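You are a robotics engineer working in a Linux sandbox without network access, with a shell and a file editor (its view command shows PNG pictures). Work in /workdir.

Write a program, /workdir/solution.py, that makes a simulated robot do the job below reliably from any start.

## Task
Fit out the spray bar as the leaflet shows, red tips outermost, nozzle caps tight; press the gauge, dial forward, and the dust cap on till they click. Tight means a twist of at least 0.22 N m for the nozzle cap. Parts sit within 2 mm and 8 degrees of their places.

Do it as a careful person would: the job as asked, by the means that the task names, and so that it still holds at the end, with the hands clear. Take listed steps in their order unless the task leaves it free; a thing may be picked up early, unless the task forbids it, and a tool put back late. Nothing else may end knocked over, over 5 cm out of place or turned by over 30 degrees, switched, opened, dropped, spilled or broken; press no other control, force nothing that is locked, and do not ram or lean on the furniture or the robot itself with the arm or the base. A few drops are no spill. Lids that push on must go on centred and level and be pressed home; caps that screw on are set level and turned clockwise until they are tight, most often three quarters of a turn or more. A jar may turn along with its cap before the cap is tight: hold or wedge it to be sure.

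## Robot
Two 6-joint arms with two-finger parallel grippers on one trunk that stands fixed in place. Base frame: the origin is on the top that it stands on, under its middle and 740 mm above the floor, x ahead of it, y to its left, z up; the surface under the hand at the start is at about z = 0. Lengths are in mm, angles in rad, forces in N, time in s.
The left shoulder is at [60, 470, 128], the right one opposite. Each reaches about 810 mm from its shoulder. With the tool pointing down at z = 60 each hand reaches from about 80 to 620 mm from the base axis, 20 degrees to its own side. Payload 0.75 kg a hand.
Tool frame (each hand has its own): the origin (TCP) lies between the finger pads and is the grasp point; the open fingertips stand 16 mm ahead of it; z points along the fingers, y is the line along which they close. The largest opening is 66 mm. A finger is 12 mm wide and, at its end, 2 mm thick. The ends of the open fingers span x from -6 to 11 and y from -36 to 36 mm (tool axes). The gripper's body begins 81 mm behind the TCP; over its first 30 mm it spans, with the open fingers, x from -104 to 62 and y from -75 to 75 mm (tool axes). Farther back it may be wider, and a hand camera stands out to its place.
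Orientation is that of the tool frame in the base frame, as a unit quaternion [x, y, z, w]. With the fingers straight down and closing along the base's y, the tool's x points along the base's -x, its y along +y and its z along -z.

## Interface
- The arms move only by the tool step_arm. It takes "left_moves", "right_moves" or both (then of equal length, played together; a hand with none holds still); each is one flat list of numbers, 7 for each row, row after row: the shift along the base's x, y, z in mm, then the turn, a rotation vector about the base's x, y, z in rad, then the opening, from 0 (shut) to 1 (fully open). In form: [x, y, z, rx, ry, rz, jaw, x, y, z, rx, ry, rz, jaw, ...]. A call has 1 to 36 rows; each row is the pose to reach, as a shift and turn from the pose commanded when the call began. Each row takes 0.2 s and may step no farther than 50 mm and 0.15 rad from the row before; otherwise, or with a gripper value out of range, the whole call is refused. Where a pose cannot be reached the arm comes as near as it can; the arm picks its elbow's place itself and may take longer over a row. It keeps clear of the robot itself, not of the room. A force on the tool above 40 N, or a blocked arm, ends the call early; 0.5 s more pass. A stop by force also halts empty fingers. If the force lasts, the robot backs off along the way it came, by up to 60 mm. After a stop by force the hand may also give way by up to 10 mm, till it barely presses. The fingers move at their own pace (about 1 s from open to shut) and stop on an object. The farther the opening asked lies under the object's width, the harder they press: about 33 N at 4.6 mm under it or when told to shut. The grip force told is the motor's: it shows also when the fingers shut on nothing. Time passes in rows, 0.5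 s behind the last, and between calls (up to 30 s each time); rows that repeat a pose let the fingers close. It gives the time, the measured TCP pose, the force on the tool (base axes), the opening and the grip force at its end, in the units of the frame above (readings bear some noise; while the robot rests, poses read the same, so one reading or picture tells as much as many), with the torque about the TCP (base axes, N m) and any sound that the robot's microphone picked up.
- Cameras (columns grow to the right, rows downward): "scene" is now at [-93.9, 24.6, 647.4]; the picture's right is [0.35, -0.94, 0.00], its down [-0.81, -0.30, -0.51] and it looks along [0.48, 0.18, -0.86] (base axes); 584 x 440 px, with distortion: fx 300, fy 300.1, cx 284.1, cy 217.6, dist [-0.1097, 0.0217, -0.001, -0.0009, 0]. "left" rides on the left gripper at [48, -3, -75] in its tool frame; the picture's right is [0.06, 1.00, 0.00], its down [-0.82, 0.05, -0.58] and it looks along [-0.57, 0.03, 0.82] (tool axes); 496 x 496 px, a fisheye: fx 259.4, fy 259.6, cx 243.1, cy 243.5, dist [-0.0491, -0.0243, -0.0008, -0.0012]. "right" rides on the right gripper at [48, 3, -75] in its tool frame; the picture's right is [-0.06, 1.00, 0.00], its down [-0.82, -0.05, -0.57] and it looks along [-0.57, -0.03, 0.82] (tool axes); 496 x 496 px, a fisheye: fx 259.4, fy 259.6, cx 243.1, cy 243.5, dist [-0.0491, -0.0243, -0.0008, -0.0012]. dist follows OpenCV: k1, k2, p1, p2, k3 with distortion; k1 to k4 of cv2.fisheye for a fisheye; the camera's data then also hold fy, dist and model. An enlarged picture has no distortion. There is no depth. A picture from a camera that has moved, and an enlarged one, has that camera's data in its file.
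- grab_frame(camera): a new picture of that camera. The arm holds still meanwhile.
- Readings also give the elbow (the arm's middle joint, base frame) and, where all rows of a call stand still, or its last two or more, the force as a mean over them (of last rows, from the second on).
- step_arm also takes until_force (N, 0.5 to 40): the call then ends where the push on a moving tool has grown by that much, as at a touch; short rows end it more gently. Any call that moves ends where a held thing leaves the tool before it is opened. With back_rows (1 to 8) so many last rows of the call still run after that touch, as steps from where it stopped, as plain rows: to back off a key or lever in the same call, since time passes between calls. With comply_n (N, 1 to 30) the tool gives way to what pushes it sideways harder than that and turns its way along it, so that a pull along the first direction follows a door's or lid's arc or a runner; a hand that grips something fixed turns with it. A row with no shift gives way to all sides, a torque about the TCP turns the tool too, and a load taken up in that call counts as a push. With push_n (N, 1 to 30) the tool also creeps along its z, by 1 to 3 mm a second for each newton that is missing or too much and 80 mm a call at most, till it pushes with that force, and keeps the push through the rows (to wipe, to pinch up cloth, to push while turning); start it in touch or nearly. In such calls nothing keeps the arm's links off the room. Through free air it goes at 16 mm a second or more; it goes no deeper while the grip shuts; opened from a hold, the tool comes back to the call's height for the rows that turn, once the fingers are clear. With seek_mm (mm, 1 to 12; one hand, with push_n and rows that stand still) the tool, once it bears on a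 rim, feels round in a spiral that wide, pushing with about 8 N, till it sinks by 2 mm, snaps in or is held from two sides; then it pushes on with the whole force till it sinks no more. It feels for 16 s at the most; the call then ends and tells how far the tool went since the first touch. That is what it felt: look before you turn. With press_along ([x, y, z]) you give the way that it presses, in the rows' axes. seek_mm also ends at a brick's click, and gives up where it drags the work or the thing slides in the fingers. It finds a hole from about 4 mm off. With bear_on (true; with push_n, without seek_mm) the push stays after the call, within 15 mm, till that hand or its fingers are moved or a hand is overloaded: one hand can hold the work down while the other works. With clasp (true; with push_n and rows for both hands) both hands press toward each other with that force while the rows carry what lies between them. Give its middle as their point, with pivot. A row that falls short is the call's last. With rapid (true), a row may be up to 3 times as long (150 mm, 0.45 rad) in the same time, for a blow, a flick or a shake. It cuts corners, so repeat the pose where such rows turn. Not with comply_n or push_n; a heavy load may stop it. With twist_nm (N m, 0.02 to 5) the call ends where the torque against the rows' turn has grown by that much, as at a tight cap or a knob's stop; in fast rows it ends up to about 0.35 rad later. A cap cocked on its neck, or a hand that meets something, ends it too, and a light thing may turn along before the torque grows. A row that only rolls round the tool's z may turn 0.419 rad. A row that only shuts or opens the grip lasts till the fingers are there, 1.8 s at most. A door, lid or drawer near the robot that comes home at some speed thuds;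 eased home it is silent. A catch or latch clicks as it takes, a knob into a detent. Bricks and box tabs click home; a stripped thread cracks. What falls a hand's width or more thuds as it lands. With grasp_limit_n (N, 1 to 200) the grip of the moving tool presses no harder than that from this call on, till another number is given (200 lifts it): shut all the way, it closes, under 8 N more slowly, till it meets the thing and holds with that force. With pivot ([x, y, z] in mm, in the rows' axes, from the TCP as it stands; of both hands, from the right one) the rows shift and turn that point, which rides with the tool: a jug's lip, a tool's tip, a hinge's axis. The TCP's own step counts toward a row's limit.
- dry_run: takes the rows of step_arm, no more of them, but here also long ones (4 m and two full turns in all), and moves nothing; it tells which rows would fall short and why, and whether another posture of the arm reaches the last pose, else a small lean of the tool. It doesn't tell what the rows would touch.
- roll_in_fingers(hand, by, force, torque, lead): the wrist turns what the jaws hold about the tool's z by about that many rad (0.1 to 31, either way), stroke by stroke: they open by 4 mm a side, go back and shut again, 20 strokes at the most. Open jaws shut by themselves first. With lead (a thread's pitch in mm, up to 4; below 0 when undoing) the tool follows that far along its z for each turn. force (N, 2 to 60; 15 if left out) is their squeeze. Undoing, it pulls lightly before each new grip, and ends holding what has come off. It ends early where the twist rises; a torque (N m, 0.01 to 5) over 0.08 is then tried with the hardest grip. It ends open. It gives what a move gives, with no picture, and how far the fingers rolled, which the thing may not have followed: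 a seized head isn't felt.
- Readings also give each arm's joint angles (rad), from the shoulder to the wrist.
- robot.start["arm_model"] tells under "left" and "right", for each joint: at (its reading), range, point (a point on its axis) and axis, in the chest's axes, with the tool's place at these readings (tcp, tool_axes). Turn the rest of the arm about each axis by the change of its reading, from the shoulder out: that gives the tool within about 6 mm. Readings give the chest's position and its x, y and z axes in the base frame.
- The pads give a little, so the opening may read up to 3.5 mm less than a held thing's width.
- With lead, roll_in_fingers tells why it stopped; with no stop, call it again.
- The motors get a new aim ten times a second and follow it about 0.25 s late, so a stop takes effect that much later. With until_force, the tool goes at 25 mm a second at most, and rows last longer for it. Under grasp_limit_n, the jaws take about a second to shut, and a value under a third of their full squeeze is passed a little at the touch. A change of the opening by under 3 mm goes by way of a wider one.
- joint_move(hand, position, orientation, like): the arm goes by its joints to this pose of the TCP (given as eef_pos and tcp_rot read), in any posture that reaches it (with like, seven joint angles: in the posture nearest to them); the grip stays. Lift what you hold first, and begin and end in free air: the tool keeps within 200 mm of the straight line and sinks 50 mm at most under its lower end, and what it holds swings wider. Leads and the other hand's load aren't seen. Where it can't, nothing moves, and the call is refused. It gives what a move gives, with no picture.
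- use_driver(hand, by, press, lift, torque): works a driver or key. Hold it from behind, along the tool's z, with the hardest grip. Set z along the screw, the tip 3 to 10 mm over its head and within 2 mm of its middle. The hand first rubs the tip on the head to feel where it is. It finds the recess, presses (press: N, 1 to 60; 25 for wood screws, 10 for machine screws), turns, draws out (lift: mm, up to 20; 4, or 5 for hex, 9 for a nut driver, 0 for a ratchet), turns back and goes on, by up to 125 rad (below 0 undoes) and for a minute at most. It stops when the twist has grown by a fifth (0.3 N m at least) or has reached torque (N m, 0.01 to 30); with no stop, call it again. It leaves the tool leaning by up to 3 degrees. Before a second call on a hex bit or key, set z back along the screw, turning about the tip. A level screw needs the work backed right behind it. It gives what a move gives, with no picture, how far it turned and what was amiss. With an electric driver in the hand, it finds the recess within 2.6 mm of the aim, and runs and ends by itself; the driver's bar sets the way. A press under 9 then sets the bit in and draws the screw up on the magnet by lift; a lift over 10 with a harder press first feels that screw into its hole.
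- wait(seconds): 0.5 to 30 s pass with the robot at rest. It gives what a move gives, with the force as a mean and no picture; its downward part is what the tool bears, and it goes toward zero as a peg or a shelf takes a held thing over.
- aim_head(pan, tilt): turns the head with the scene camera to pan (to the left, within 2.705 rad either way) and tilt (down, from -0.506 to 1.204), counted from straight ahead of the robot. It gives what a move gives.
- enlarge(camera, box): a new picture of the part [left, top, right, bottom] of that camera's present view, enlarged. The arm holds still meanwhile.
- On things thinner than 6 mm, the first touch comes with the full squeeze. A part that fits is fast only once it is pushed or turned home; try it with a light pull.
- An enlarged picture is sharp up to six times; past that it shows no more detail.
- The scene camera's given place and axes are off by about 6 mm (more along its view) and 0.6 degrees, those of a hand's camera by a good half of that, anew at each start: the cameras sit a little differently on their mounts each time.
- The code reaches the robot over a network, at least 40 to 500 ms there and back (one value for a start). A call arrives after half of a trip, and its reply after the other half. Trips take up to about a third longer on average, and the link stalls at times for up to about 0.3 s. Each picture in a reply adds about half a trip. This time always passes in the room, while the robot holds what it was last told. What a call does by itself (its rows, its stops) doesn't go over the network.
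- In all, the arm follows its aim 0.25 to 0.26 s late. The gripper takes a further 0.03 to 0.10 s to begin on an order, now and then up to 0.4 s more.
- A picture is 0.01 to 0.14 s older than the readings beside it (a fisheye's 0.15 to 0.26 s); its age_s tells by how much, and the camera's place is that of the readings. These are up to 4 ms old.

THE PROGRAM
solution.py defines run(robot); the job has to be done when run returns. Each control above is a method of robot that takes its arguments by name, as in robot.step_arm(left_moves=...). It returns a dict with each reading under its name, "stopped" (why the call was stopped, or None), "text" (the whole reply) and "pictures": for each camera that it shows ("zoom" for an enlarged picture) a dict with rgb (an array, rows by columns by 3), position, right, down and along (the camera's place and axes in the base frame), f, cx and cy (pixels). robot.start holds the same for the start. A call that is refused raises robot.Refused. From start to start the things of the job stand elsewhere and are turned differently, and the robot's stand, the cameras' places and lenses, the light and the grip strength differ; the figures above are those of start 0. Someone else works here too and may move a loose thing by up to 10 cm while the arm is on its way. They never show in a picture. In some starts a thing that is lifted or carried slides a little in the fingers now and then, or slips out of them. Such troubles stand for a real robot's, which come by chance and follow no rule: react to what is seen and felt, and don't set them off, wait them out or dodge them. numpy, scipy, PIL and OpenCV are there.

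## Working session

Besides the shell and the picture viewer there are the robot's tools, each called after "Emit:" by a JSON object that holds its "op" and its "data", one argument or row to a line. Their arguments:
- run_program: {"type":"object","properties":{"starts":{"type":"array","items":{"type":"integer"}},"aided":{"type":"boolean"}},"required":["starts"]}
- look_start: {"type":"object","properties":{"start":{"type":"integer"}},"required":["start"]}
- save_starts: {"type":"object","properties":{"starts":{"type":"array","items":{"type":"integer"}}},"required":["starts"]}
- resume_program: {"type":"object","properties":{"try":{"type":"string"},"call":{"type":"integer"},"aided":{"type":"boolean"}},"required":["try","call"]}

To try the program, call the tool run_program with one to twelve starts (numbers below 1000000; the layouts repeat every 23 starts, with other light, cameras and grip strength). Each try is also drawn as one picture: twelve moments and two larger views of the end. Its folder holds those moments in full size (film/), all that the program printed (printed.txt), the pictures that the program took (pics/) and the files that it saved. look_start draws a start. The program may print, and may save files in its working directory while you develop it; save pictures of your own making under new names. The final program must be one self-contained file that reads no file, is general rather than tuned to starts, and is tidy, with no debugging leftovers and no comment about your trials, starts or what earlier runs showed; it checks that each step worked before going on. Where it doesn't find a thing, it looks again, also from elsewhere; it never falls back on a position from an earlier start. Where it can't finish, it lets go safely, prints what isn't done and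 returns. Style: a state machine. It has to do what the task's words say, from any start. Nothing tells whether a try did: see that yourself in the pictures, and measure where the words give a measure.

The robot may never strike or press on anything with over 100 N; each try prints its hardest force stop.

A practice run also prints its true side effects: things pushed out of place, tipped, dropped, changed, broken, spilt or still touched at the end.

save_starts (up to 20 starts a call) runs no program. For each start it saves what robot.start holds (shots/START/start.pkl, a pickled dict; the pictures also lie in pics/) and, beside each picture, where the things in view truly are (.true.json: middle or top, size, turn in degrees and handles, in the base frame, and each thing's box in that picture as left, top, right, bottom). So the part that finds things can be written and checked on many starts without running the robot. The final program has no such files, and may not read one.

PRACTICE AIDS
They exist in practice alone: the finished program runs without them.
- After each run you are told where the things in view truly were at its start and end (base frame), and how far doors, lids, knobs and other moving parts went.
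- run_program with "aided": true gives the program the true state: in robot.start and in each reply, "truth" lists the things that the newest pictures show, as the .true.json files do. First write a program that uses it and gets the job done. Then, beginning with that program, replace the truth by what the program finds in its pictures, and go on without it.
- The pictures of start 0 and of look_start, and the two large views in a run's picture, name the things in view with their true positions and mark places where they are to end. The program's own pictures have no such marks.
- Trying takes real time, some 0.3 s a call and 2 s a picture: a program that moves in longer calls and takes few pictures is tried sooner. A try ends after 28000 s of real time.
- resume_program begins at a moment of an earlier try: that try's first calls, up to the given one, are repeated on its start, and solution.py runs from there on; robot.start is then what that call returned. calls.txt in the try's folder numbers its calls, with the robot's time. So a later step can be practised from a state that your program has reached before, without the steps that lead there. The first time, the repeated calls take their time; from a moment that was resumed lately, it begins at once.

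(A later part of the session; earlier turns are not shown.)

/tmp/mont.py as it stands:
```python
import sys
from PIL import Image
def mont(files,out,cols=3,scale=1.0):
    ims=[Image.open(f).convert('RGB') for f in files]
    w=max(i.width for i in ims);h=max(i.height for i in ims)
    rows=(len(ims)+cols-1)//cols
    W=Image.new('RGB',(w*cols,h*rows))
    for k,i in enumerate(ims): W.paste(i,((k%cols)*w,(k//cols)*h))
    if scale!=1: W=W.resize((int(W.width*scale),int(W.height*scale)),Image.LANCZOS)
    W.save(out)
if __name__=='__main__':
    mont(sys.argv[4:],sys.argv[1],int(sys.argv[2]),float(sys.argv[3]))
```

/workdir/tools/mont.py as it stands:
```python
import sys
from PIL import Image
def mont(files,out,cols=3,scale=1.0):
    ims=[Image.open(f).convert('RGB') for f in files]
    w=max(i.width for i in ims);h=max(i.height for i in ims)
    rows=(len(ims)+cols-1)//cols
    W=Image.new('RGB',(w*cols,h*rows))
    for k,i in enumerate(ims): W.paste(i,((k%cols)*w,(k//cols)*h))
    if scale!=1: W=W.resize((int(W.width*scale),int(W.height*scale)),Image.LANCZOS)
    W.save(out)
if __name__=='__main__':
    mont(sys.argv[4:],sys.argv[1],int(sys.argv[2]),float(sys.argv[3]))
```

```bash
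cd /workdir; ls; cat src/a_vision.py
```

```text
dev
pics
runs
shots
solution.py
src
start0
tools
"""Fit out the spray bar: strainers and tips, nozzle caps, gauge and dust cap.

Things are located by fitting their outlines in enlarged pictures.  Every grasp and every
insertion is aimed by measuring the part and its place in one picture of the hand's camera.
Lengths are in mm and angles in rad; z = 0 is the table.
"""
from dataclasses import dataclass, field
from functools import cached_property

import cv2
import numpy as np
from scipy.spatial import ConvexHull, cKDTree
from scipy.spatial.transform import Rotation

UP = np.array([0.0, 0.0, 1.0])
EYE = np.eye(3)


# ---------------------------------------------------------------- geometry

def unit(v):
    return v / np.linalg.norm(v, axis=-1, keepdims=True)


def turn(rotvec):
    return Rotation.from_rotvec(rotvec).as_matrix()


def rotvec(matrix):
    return Rotation.from_matrix(matrix).as_rotvec()


def cross_matrix(v):
    return np.cross(EYE, v)


def between(a, b):
    """The shortest turn that takes direction a to direction b."""
    axis = np.cross(a, b)
    sine = np.linalg.norm(axis)
    return axis * np.arctan2(sine, a @ b) / (sine + 1e-12)


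def wrap(angle, period=2 * np.pi):
    return (angle + period / 2) % period - period / 2


class Pose:
    """A frame: its axes R and its origin t."""

    def __init__(self, R=EYE, t=(0, 0, 0)):
        self.R, self.t = np.array(R, float), np.array(t, float)

    def __matmul__(self, other):
        return Pose(self.R @ other.R, self(other.t))

    def __call__(self, points):
        return np.asarray(points, float) @ self.R.T + self.t

    @property
    def inv(self):
        return Pose(self.R.T, -self.t @ self.R)

    @property
    def yaw(self):
        return np.arctan2(-self.R[0, 1], self.R[1, 1])

    @property
    def lean(self):
        return np.arccos(np.clip(self.R[2, 2], -1, 1))

    def moved(self, shift=(0, 0, 0), by=(0, 0, 0)):
        return Pose(turn(by) @ self.R, self.t + shift)

    def raised(self, height):
        return self.moved(UP * height)

    def to(self, other):
        """Shift and turn that lead from this pose to the other."""
        return np.r_[other.t - self.t, rotvec(other.R @ self.R.T)]


def upright(place, yaw=0.0):
    return Pose(turn(UP * yaw), place)


def downward(place, yaw=0.0):
    """The tool pointing down; at yaw 0 its camera is on the robot's side."""
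    return Pose(turn(UP * yaw) @ np.diag([-1.0, 1.0, -1.0]), place)


# ---------------------------------------------------------------- shapes

class Solid:
    """A convex body of one paint, or, with `facing`, a flat patch on one."""

    def __init__(self, corners, paint, traced=True, facing=None):
        self.corners, self.paint = np.asarray(corners, float), paint
        self.traced, self.facing = traced, facing
        self.middle = self.corners.mean(0)
        self.size = np.linalg.norm(self.corners - self.middle, axis=1).max()

    @cached_property
    def planes(self):
        return np.unique(ConvexHull(self.corners).equations.round(5), axis=0)


def lathe(profile, at=(0, 0, 0), sides=48, axis=2, phase=0.0):
    """Corners of a turned body, from its (radius, height) pairs."""
    angles = np.arange(sides) * 2 * np.pi / sides + phase
    swell = 1 + (np.pi / sides) ** 2 / 3 if sides > 12 else 1
    points = [[swell * r * np.cos(a), swell * r * np.sin(a), z] for r, z in profile for a in angles]
    return np.roll(points, axis - 2, axis=1) + at


def block(x, y, z, bevel=0.0):
    """Corners of a box, from its spans."""
    return [np.array([x[i], y[j], z[k]]) + bevel * (1 - 2 * np.array([i, j, k])) * (1 - EYE[face])
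            for face in range(3 if bevel else 1) for i in (0, 1) for j in (0, 1) for k in (0, 1)]


PORTS = (108.0, 36.0, -36.0, -108.0)   # along the bar's y, from the gauge's end
GAUGE_NIPPLE, DUST_NIPPLE = 176.0, -176.0
RIM, NIPPLE_TOP = 77.0, 73.5


def bar_shape():
    solids = []
    for y in PORTS:
        solids += [Solid(lathe([(12.42, 57.5), (12.42, 75.2), (11.3, RIM)], (0, y, 0)), "brass"),
                   Solid(lathe([(16.5, 43.4), (16.5, 57.5)], (0, y, 0), 6), "brass")]
    for y, hexagon, stem, nose, bore in ((GAUGE_NIPPLE, 11.95, 5.0, 3.4, 2.22),
                                         (DUST_NIPPLE, 16.4, 9.5, 7.9, 6.7)):
        solids += [Solid(lathe([(stem, 58.3), (stem, 70.9), (nose, NIPPLE_TOP)], (0, y, 0)), "brass"),
                   Solid(lathe([(hexagon, 44.4), (hexagon, 58.3)], (0, y, 0), 6), "brass"),
                   Solid(lathe([(bore, NIPPLE_TOP)], (0, y, 0)), "grey", facing=UP)]
    for side in (1, -1):
        y = 72 * side
        solids += [Solid(block((-21.7, 21.7), (y - 9.7, y + 9.7), (1.2, 51.4), 2.0), "green"),
                   Solid(block((-42.6, 42.6), (y - 14.5, y + 14.5), (2.7, 3.2)), "grey"),
                   Solid(lathe([(21, 198 * side), (21, 219.3 * side)], (0, 0, 31.5), 6, 1, np.pi / 2), "grey")]
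    for y in np.arange(-198, 198, 66):
        solids.append(Solid(lathe([(16.65, y), (16.65, y + 66)], (0, 0, 31.5), axis=1), "grey"))
    return solids


def finger_shape(opening):
    tip = np.array([[-5, -0.1, 16], [5, -0.1, 16], [-5, 1.6, 16], [5, 1.6, 16]])
    root = np.array([[-15.6, 2.9, -14], [10.2, 2.9, -14], [-15.6, 10, -14], [10.2, 16.6, -14]])
    solids = []
    for side in (1, -1):
        for ends, traced in (((tip, root), True), ((root + 0.2 * UP, 2 * root - tip), False)):
            corners = (np.vstack(ends) + [0, opening / 2, 0]) * [1, side, 1]
            solids.append(Solid(corners, "black", traced))
    return solids


def tip_shape(paint):
    return [Solid(lathe([(9.42, 0), (9.42, 4.4)]), paint),
            Solid(lathe([(6.47, 4.4), (6.47, 14.8), (4.34, 18.45)]), paint),
            Solid(lathe([(2.37, 18.45)]), "grey", facing=UP)]


BAR = bar_shape()
STRAINER = [Solid(lathe([(9.4, 19.7), (9.4, 21.8)]), "blue"),
            Solid(lathe([(7.1, 0), (7.1, 19.7)]), "mesh", traced=False)]
CAP = [Solid(np.r_[lathe([(17.37, 0), (17.37, 15.9)], sides=12), lathe([(15.9, 17.4)])], "black"),
       Solid(lathe([(7.4, 17.4)]), "hole", facing=UP)]
DUST_CAP = [Solid(lathe([(13.9, 0), (13.9, 16.85), (13.0, 17.7)]), "orange")]
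GAUGE = [Solid(lathe([(25, -11.2), (25, 12)], (0, 0, 50), axis=0), "steel", traced=False),
         Solid(lathe([(22.45, -11.3)], (0, 0, 50), axis=0), "white", facing=-EYE[0]),
         Solid(lathe([(12.27, 0), (12.27, 17.4)]), "brass")]


# ---------------------------------------------------------------- pictures

class View:
    """A picture with its camera's lens and pose."""

    def __init__(self, picture, pose=None):
        self.rgb = np.asarray(picture["rgb"], np.float32)
        self.pose = pose or given_pose(picture)
        self.f = np.array([picture["f"], picture.get("fy", picture["f"])], float)
        self.centre = np.array([picture["cx"], picture["cy"]], float)
        self.lens, self.k = picture.get("model"), np.array(picture.get("dist", ()), float)
        self.size = np.array(self.rgb.shape[1::-1])

    def _pixels(self, local):
        x, y, z = np.moveaxis(local, -1, 0)
        k = self.k
        if self.lens == "fisheye":
            r = np.hypot(x, y) + 1e-12
            angle = np.arctan2(r, z)
            scale = angle * np.polyval([*k[::-1], 1], np.minimum(angle, 1.3) ** 2) / r
            u, v = x * scale, y * scale
        else:
            u, v = x / np.maximum(z, 1e-3), y / np.maximum(z, 1e-3)
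            if self.lens == "radial":
                r2 = u * u + v * v
                scale = np.polyval([k[4], k[1], k[0], 1], r2)
                u, v = (u * scale + 2 * k[2] * u * v + k[3] * (r2 + 2 * u * u),
                        v * scale + 2 * k[3] * u * v + k[2] * (r2 + 2 * v * v))
        return np.stack([u, v], -1) * self.f + self.centre

    def project(self, points):
        return self._pixels(self.pose.inv(points))

    def sees(self, points, margin=4):
        local = self.pose.inv(points)
        pixels = self._pixels(local)
        inside = ((pixels > margin) & (pixels < self.size - 1 - margin)).all(-1)
        return inside & (unit(local)[..., 2] > 0.5)

    def rays(self, pixels):
        flat = (np.asarray(pixels, float) - self.centre) / self.f
        if self.lens == "fisheye":
            r = np.linalg.norm(flat, axis=-1, keepdims=True) + 1e-12
            angle = r
            for _ in range(12):
                angle = r / np.polyval([*self.k[::-1], 1], np.minimum(angle, 1.3) ** 2)
            local = np.concatenate([flat * np.sin(angle) / r, np.cos(angle)], -1)
        else:
            local = np.concatenate([flat, np.ones_like(flat[..., :1])], -1)
            for _ in range(12 if self.lens else 0):
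                local[..., :2] += (pixels - self._pixels(local)) / self.f
        return unit(local) @ self.pose.R.T

    def on_level(self, pixels, height):
        rays = self.rays(pixels)
        return self.pose.t + rays * (height - self.pose.t[2]) / np.minimum(rays[..., 2:], -1e-3)

    def mask(self, bodies, grow=0):
        """The pixels that the bodies cover."""
        mask = np.zeros(self.rgb.shape[:2], np.uint8)
        for solids, pose in bodies:
            for solid in solids:
                corners = pose(solid.corners)
                if self.sees(corners, -40).any():
                    pixels = np.clip(self.project(corners), -3000, 3000).round().astype(np.int32)
                    cv2.fillConvexPoly(mask, cv2.convexHull(pixels), 1)
        return cv2.dilate(mask, np.ones((2 * grow + 1,) * 2, np.uint8)) > 0


def given_pose(picture):
    axes = np.column_stack([picture["right"], picture["down"], picture["along"]])
    return Pose(Rotation.from_matrix(axes).as_matrix(), picture["position"])


def likeness(rgb, paint):
    """A measure that falls by about 1 across the outline of a thing of this paint."""
    r, g, b = np.moveaxis(rgb, -1, 0)
    total = r + g + b + 20
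    if paint == "black":
        return -np.log(total) / 0.8
    if paint == "white":
        return np.log(3 * rgb.min(-1) + 20) / 0.6
    weights = {"brass": (4, 1.67, -5.67), "yellow": (2.86, 2.86, -5.72), "red": (3.33, -3.33, 0),
               "orange": (4.44, -2.22, -2.22), "blue": (-2.5, 0, 2.5), "green": (-4, 4, 0),
               "grey": (-5.5, 0, 5.5), "hole": (8.3, 0, -8.3)}[paint]
    return rgb @ np.array(weights, np.float32) / total


# ---------------------------------------------------------------- fitting outlines

def contour(solid, eye, spacing):
    """Points and tangents, `spacing` rad apart, on a solid's outline as seen from the eye."""
    sight = solid.corners - eye
    ahead = unit(solid.middle - eye)
    depth = sight @ ahead
    if depth.min() < 1 or (solid.facing is not None and ahead @ solid.facing > -0.15):
        return np.zeros((0, 3)), np.zeros((0, 3))
    across = unit(np.cross(ahead, [0.6, 0.64, 0.48]))
    flat = np.c_[sight @ across, sight @ np.cross(ahead, across)] / depth[:, None]
    hull = cv2.convexHull(1000 * flat.astype(np.float32), returnPoints=False)[:, 0]
    starts, ends = solid.corners[hull], solid.corners[np.roll(hull, -1)]
    arc = np.r_[0, np.cumsum(np.linalg.norm(unit(ends - eye) - unit(starts - eye), axis=1))]
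    at = np.arange(spacing / 2, arc[-1], spacing)
    edge = np.searchsorted(arc, at) - 1
    share = ((at - arc[edge]) / np.diff(arc)[edge])[:, None]
    return starts[edge] * (1 - share) + ends[edge] * share, unit(ends[edge] - starts[edge])


def pierce(solid, eye, rays, grow):
    """How far along each ray it enters the solid; infinite where it misses."""
    gaps = solid.planes[:, :3] @ eye + solid.planes[:, 3] - grow
    rates = rays @ solid.planes[:, :3].T + 1e-12
    entry = np.where(rates < 0, -gaps / rates, 0).max(1)
    return np.where(entry < np.where(rates > 0, -gaps / rates, 1e9).min(1), entry, np.inf)


def outline(view, solids, pose, blockers=(), step=4.0):
    """The visible outline: its points in the body's frame, pixels, outward normals and solids."""
    eye = pose.inv(view.pose.t)
    pieces = [(i, *contour(s, eye, step / view.f[0])) for i, s in enumerate(solids) if s.traced]
    owner = np.concatenate([np.full(len(p), i) for i, p, _ in pieces])
    points, tangents = (np.concatenate([piece[k] for piece in pieces]) for k in (1, 2))
    paints = np.array([s.paint if s.facing is None else "" for s in solids])[owner]
    shown = view.sees(pose(points))
    for body, (others, place) in enumerate([(solids, pose), *blockers]):
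        eye = place.inv(view.pose.t)
        sight = (place.inv @ pose)(points) - eye
        distance, rays = np.linalg.norm(sight, axis=1), unit(sight)
        for i, other in enumerate(others):
            near = shown & (np.linalg.norm(np.cross(rays, other.middle - eye), axis=1) < other.size + 1)
            if not body:
                near &= owner != i
            if other.facing is None and near.any():
                hidden = pierce(other, eye, rays[near], 0.3 if body else -0.1) < distance[near] - 0.3
                merged = np.isfinite(pierce(other, eye, rays[near], 0.3)) & (paints[near] == other.paint)
                shown[near] = ~(hidden | merged)
    points, tangents = points[shown], tangents[shown]
    pixels = view.project(pose(points))
    along = unit(view.project(pose(points + 0.1 * tangents)) - pixels)
    return points, pixels, np.c_[along[:, 1], -along[:, 0]], owner[shown]


def sample(image, pixels):
    pixels = pixels.astype(np.float32)
    return cv2.remap(image, pixels[..., 0], pixels[..., 1], cv2.INTER_LINEAR,
                     borderMode=cv2.BORDER_REPLICATE)


def find_edges(view, pixels, normals, paints, reach):
    """For each outline pixel: how far along its normal the paint ends, and how clearly."""
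    width = 2 * (max(1, round(reach / 5)) + 1)
    offsets = np.arange(-reach - 4 - width / 2, reach + 4.1 + width / 2, 0.5)
    lines = pixels[:, None] + offsets[:, None] * normals[:, None]
    sideways = (normals[:, ::-1] * [-1, 1])[:, None]
    colours = sum(sample(view.rgb, lines + side * sideways) for side in (-1, 0, 1)) / 3
    like = np.zeros(colours.shape[:2])
    for paint in set(paints):
        like[paints == paint] = likeness(colours[paints == paint], paint)
    sums = np.c_[np.zeros(len(like)), np.cumsum(like, 1)]
    at = np.flatnonzero(np.abs(offsets) <= reach)
    fall = (sums[:, at] - sums[:, at - width] - sums[:, at + width + 1] + sums[:, at + 1]) / width
    best = np.argmax(np.minimum(fall, 3) * (1 - 0.5 * (offsets[at] / reach) ** 2), 1)
    rows, around = np.arange(len(like)), np.arange(-6, 7)
    window = colours[rows[:, None], at[best][:, None] + np.arange(-7, 8)]
    contrast = window[:, -5:-1].mean(1) - window[:, 1:5].mean(1)
    profile = np.einsum("nkc,nc->nk", window, contrast)
    slope = np.maximum(profile[:, 2:] - profile[:, :-2], 0) * np.exp(-0.5 * (around / 7) ** 2)
    slope = np.maximum(slope - 0.35 * slope.max(1, keepdims=True), 0)
    return offsets[at[best]] + 0.5 * (slope @ around) / (slope.sum(1) + 1e-6), fall[rows, best]


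def rough_shift(view, solids, pose, blockers, radius):
    """The shift across the line of sight, of `radius` mm at most, that best matches the picture."""
    points, pixels, normals, owner = outline(view, solids, pose, blockers, 6.0)
    if len(points) < 8:
        return np.zeros(3)
    middle = pose(points).mean(0)
    distance = np.linalg.norm(middle - view.pose.t)
    cell = max(radius * view.f[0] / distance / 14, 0.7)
    grid = cell * np.stack(np.meshgrid(np.arange(-14, 15), np.arange(-14, 15)), -1).reshape(-1, 2)
    paints = np.array([s.paint for s in solids])[owner]
    score = np.zeros(len(grid))
    for paint in set(paints):
        image = cv2.GaussianBlur(likeness(view.rgb, paint), (0, 0), 0.6 * cell)
        spots = pixels[paints == paint][:, None] + grid
        out = (1 + cell) * normals[paints == paint][:, None]
        score += np.clip(sample(image, spots - out) - sample(image, spots + out), -0.3, 0.8).sum(0)
    shift = grid[np.argmax(score * (1 - 0.15 * (grid ** 2).sum(1) / (14 * cell) ** 2))]
    return view.pose.t + distance * view.rays(view.project(middle) + shift) - middle


@dataclass
class Match:
    pose: Pose
    share: float = 0.0          # of the visible outline, the part that was found in its place
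    count: int = 0
    information: np.ndarray = field(default_factory=lambda: np.zeros((6, 6)))


def spread(shift, lean, yaw=None):
    """A covariance of shift and turn, from standard deviations."""
    return np.diag(np.r_[np.ones(3) * shift, lean, lean, lean if yaw is None else yaw] ** 2)


def fit(views, solids, guess, prior, blockers=(), radius=0.0, reaches=(10, 5, 3)):
    """The pose at which the body's outline lies on the edges in the views."""
    pose = guess.moved(rough_shift(views[0], solids, guess, blockers, radius)) if radius else guess
    stiffness, paints = np.linalg.inv(prior), np.array([s.paint for s in solids])
    for reach in reaches:
        found = []
        for view in views:
            points, pixels, normals, owner = outline(view, solids, pose, blockers)
            if len(points):
                offsets, fall = find_edges(view, pixels, normals, paints[owner], reach)
                found.append((view, points, pixels + offsets[:, None] * normals, normals, fall))
        if not found:
            return Match(guess)
        trust = np.clip((np.concatenate([f[4] for f in found]) - 0.15) / 0.25, 0, 1)
        for round_ in range(6):
            slopes, misses = [], []
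            for view, points, edges, normals, _ in found:
                places = pose(points)
                pixels = view.project(places)
                slope = np.stack([((view.project(places + 0.01 * axis) - pixels) * normals).sum(1)
                                  for axis in EYE], 1) / 0.01
                slopes.append(np.c_[slope, np.cross(places - pose.t, slope)])
                misses.append(((edges - pixels) * normals).sum(1))
            slopes, misses = np.concatenate(slopes), np.concatenate(misses)
            scale = max(1.0, reach * 0.6 ** (round_ + 0.5))
            weights = trust / (1 + (misses / scale) ** 2) ** 2 / (2 * scale)
            information = slopes.T @ (slopes * weights[:, None])
            step = np.linalg.solve(information + stiffness,
                                   slopes.T @ (weights * misses) - stiffness @ guess.to(pose))
            pose = pose.moved(step[:3], step[3:])
    good = (trust > 0.3) & (np.abs(misses) < 1.8)
    return Match(pose, good.mean(), int(good.sum()), information)
```

```bash
cd /workdir; cat dev/util.py; cat dev/kin.py; cat dev/base0.py; ls runs runs/006 | head -50
```

```text
import sys,os,json,glob,pickle,time
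import numpy as np,cv2
from PIL import Image
np.set_printoptions(precision=2,suppress=True,linewidth=200)
def source(): return '\n\n'.join(open(f).read() for f in sorted(glob.glob('/workdir/src/*.py')))
exec(compile(source(),'src','exec'),globals())
def loadpic(path):
    p=json.load(open(path[:-4]+'.json')); p['rgb']=np.array(Image.open(path).convert('RGB')); return p
def draw(view,bodies,scale=1.0,blockers=()):
    im=cv2.resize(view.rgb,None,fx=scale,fy=scale,interpolation=cv2.INTER_AREA if scale<1 else cv2.INTER_CUBIC).clip(0,255).astype(np.uint8)
    for solids,pose in bodies:
        for p in outline(view,solids,pose,blockers,3./scale)[1]:
            q=((p+.5)*scale).astype(int); im[q[1],q[0]]=(255,0,255); im[q[1],min(q[0]+1,im.shape[1]-1)]=(0,255,255)
    return im
def tile(ims,cols,out='/tmp/m.png'):
    h=max(i.shape[0] for i in ims);w=max(i.shape[1] for i in ims);rows=(len(ims)+cols-1)//cols
    W=np.zeros((h*rows,w*cols,3),np.uint8)
    for k,i in enumerate(ims): W[(k//cols)*h:(k//cols)*h+i.shape[0],(k%cols)*w:(k%cols)*w+i.shape[1]]=i
    cv2.imwrite(out,W[...,::-1])
import numpy as np
from scipy.spatial.transform import Rotation as Rot
J6=[0,1,3,4,5,6]
class Kin:
    def __init__(s,start,h):
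        m=start['arm_model'][h]
        s.at=np.array(m['at'])[J6]; s.pt=np.array(m['point'])[J6]+np.array(start['chest position']); s.ax=np.array(m['axis'])[J6]
        s.ax/=np.linalg.norm(s.ax,axis=1)[:,None]
        s.tcp=np.array(m['tcp'])+np.array(start['chest position']); s.R0=Rot.from_matrix(np.array(m['tool_axes']).T).as_matrix()
        s.range=np.array(m['range'])[J6]
    def fk(s,q,jac=False):
        R=np.eye(3);t=np.zeros(3);A=[];P=[]
        for i in range(6):
            A.append(R@s.ax[i]);P.append(R@s.pt[i]+t)
            Ri=Rot.from_rotvec(s.ax[i]*(q[i]-s.at[i])).as_matrix()
            t=t+R@(s.pt[i]-Ri@s.pt[i]);R=R@Ri
        p=R@s.tcp+t
        if jac:
            A=np.array(A);P=np.array(P)
            return p,R@s.R0,np.vstack([np.cross(A,p-P).T,A.T])
        return p,R@s.R0
    def ik(s,p,R,q):
        q=np.array(q,float)
        for i in range(30):
            pp,RR,J=s.fk(q,True)
            e=np.r_[p-pp,Rot.from_matrix(R@RR.T).as_rotvec()]
            if np.abs(e[:3]).max()<1e-3 and np.abs(e[3:]).max()<1e-6:break
            d=np.linalg.solve(J,e); q+=d*min(1,0.3/np.abs(d).max())
        return q
import numpy as np, cv2, pickle, time
from scipy.spatial.transform import Rotation as Rot
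np.set_printoptions(precision=2,suppress=True,linewidth=200)
def down(yaw=0.0):
    return Rot.from_rotvec([0,0,yaw])*Rot.from_quat([0,1,0,0])
class Rig:
    def __init__(s,robot):
        s.r=robot; s.last=robot.start; s.log=[('start',{},robot.start)]; s.jaw={'left':1.0,'right':1.0}
    def call(s,name,**kw):
        r=getattr(s.r,name)(**kw)
        s.log.append((name,kw,r))
        if 'left_eef_pos' in r: s.last=r
        return r
    def pos(s,h): return np.array(s.last[h+'_eef_pos'],float)
    def rot(s,h): return Rot.from_quat(s.last[h+'_tcp_rot'])
    def shift(s,h,d,rv=(0,0,0),jaw=None,speed=35,hold=0,**kw):
        d=np.array(d,float);rv=np.array(rv,float)
        if jaw is not None: s.jaw[h]=jaw
        n=max(1,int(np.ceil(max(np.linalg.norm(d)/speed,np.linalg.norm(rv)/0.13))))
        rows=[]
        for i in list(range(1,n+1))+[n]*hold: rows+=list(d*i/n)+list(rv*i/n)+[s.jaw[h]]
        return s.call('step_arm',**{h+'_moves':[float(x) for x in rows]},**kw)
    def goto(s,h,p,R,it=1,**kw):
        for i in range(it):
            r=s.shift(h,np.array(p)-s.pos(h),(R*s.rot(h).inv()).as_rotvec(),**kw)
        return r
    def save(s,name='log.pkl'):
        pickle.dump(s.log,open(name,'wb'))
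runs:
002_start1
003_start0
004_start0
005_start0
006_start0ls: cannot access 'runs/006': No such file or directory
```

View /workdir/start0/pics/000_scene.png

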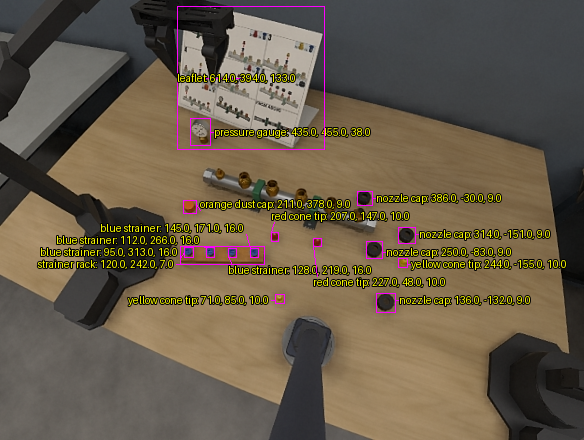

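```bash
cd /workdir; ls runs/*/ ; ls runs/003_start0/pics runs/004_start0/pics runs/006_start0/pics | grep png | tr '\n' ' '; cat runs/006_start0/calls.txt | head -30; cat solution.py | tail -60
```

```text
runs/002_start1/:
pics

runs/003_start0/:
calls.txt
film
film.png
pics
printed.txt
solution.py

runs/004_start0/:
calls.txt
film
film.png
log.pkl
pics
printed.txt
solution.py

runs/005_start0/:
calls.txt
film
film.png
log.pkl
pics
printed.txt
solution.py

runs/006_start0/:
calls.txt
film
film.png
log.pkl
pics
printed.txt
solution.py
000_left.png 000_right.png 000_scene.png 002_zoom.png 003_zoom.png 004_zoom.png 005_zoom.png 006_zoom.png 007_zoom.png 008_zoom.png 009_zoom.png 011_zoom.png 012_zoom.png 000_left.png 000_right.png 000_scene.png 004_left.png 005_zoom.png 010_left.png 011_zoom.png 016_left.png 017_zoom.png 022_left.png 023_zoom.png 028_left.png 029_zoom.png 034_left.png 035_zoom.png 040_left.png 041_zoom.png 000_left.png 000_right.png 000_scene.png 006_left.png 007_zoom.png 008_zoom.png 010_left.png 012_zoom.png 013_zoom.png 015_left.png 016_zoom.png 019_left.png 020_zoom.png 022_left.png 023_zoom.png 026_right.png 027_zoom.png 028_zoom.png 030_right.png 033_right.png 034_zoom.png 036_right.png 038_right.png 040_zoom.png 046_zoom.png 049_zoom.png 053_zoom.png 1 2.3 s step_arm
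2 3.6 s step_arm
3 5.6 s step_arm
4 7.2 s step_arm
5 7.5 s grab_frame
6 7.9 s enlarge
7 8.3 s enlarge
8 10.5 s step_arm
9 10.8 s grab_frame
10 11.2 s enlarge
11 11.6 s enlarge
12 13.5 s step_arm
13 13.8 s grab_frame
14 14.2 s enlarge
15 16.1 s step_arm
16 16.5 s grab_frame
17 16.9 s enlarge
18 18.8 s step_arm
19 19.1 s grab_frame
20 19.5 s enlarge
21 21.3 s step_arm
22 21.6 s grab_frame
23 22.0 s enlarge
24 22.5 s enlarge
25 24.6 s step_arm
26 24.9 s grab_frame
27 26.9 s step_arm
28 27.1 s grab_frame
29 27.6 s enlarge
30 29.5 s step_arm
        return r
    def save(s,name='log.pkl'):
        pickle.dump(s.log,open(name,'wb'))
import numpy as np, cv2, json
from PIL import Image
from scipy.spatial.transform import Rotation as Rot
class View:
    def __init__(s,pic):
        s.rgb=np.asarray(pic['rgb']); s.t=np.array(pic['position'],float)
        s.R=Rot.from_matrix(np.column_stack([pic['right'],pic['down'],pic['along']])).as_matrix()
        s.f=np.array([pic['f'],pic.get('fy',pic['f'])],float); s.c=np.array([pic['cx'],pic['cy']],float)
        s.model=pic.get('model'); s.k=np.array(pic.get('dist',[0]*5),float)
    def pix(s,C):
        C=np.asarray(C,float); x,y,z=C[...,0],C[...,1],C[...,2]
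        if s.model=='fisheye':
            r=np.hypot(x,y)+1e-12; a=np.arctan2(r,z); a2=a*a; k=s.k
            d=a*(1+a2*(k[0]+a2*(k[1]+a2*(k[2]+a2*k[3]))))/r
            u,v=x*d,y*d
        else:
            u,v=x/z,y/z
            if s.model=='radial':
                k=s.k; r2=u*u+v*v; g=1+r2*(k[0]+r2*(k[1]+r2*k[4]))
                u,v=u*g+2*k[2]*u*v+k[3]*(r2+2*u*u),v*g+k[2]*(r2+2*v*v)+2*k[3]*u*v
        return np.stack([u,v],-1)*s.f+s.c
    def project(s,P): return s.pix((np.asarray(P,float)-s.t)@s.R)
    def ray_cam(s,px):
        px=np.asarray(px,float); m=(px-s.c)/s.f
        if s.model=='fisheye':
            d=np.linalg.norm(m,axis=-1)+1e-12; a=d.copy(); k=s.k
            for i in range(12):
                a2=a*a; a=d/(1+a2*(k[0]+a2*(k[1]+a2*(k[2]+a2*k[3]))))
            return np.concatenate([m*(np.sin(a)/d)[...,None],np.cos(a)[...,None]],-1)
        C=np.concatenate([m,np.ones(m.shape[:-1]+(1,))],-1)
        if s.model=='radial':
            for i in range(12): C[...,:2]+=(px-s.pix(C))/s.f
        return C/np.linalg.norm(C,axis=-1,keepdims=True)
    def ray(s,px): return s.ray_cam(px)@s.R.T
    def on_plane(s,px,z):
        d=s.ray(px); return s.t+d*((z-s.t[2])/d[...,2])[...,None]
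def load(path):
    p=json.load(open(path[:-4]+'.json')); p['rgb']=np.array(Image.open(path).convert('RGB')); return View(p)
def run(robot):
    g=Rig(robot)
    g.goto('left',[230,330,100],down(0));g.goto('left',[160,330,100],down(-0.0))
    g.goto('right',[300,-330,150],down(0))
    for h in ('left','right'):
        for w in (66,40,20,8,0):
            g.shift(h,[0,0,0],jaw=w/66,hold=3); print(h,w,g.last[h+'_opening'],g.last[h+'_grip_force'],g.last['clock'])
            g.call('grab_frame',camera=h)
            if h=='right' and w in(40,8): continue
            for sgn in ((-1,1) if w>20 else (0,)):
                u=243+sgn*w*1.3
                g.call('enlarge',camera=h,box=[int(u-60),160,int(u+60),280])
    # side views of the left fingers from the scene camera
    g.goto('left',[170,200,150],down(0),it=2,jaw=.3)
    for yaw in (0,-1.57,-3.0):
        g.goto('left',[170,200,150],down(yaw),it=2)
        v=View(robot.start['pictures']['scene']);u=v.project([170,200,180])
        g.call('enlarge',camera='scene',box=[int(u[0]-60),int(u[1]-45),int(u[0]+60),int(u[1]+45)])
    g.save()
```

```bash
cd /workdir; ls /tmp/mont.py || cp tools/mont.py /tmp/; python3 tools/mont.py /tmp/m.png 3 0.8 runs/003_start0/pics/00[2-7]_zoom.png; python3 tools/mont.py /tmp/m2.png 3 0.9 runs/004_start0/pics/0{04,10,16,22,28,34}_left.png
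```

```text
/tmp/mont.py
```

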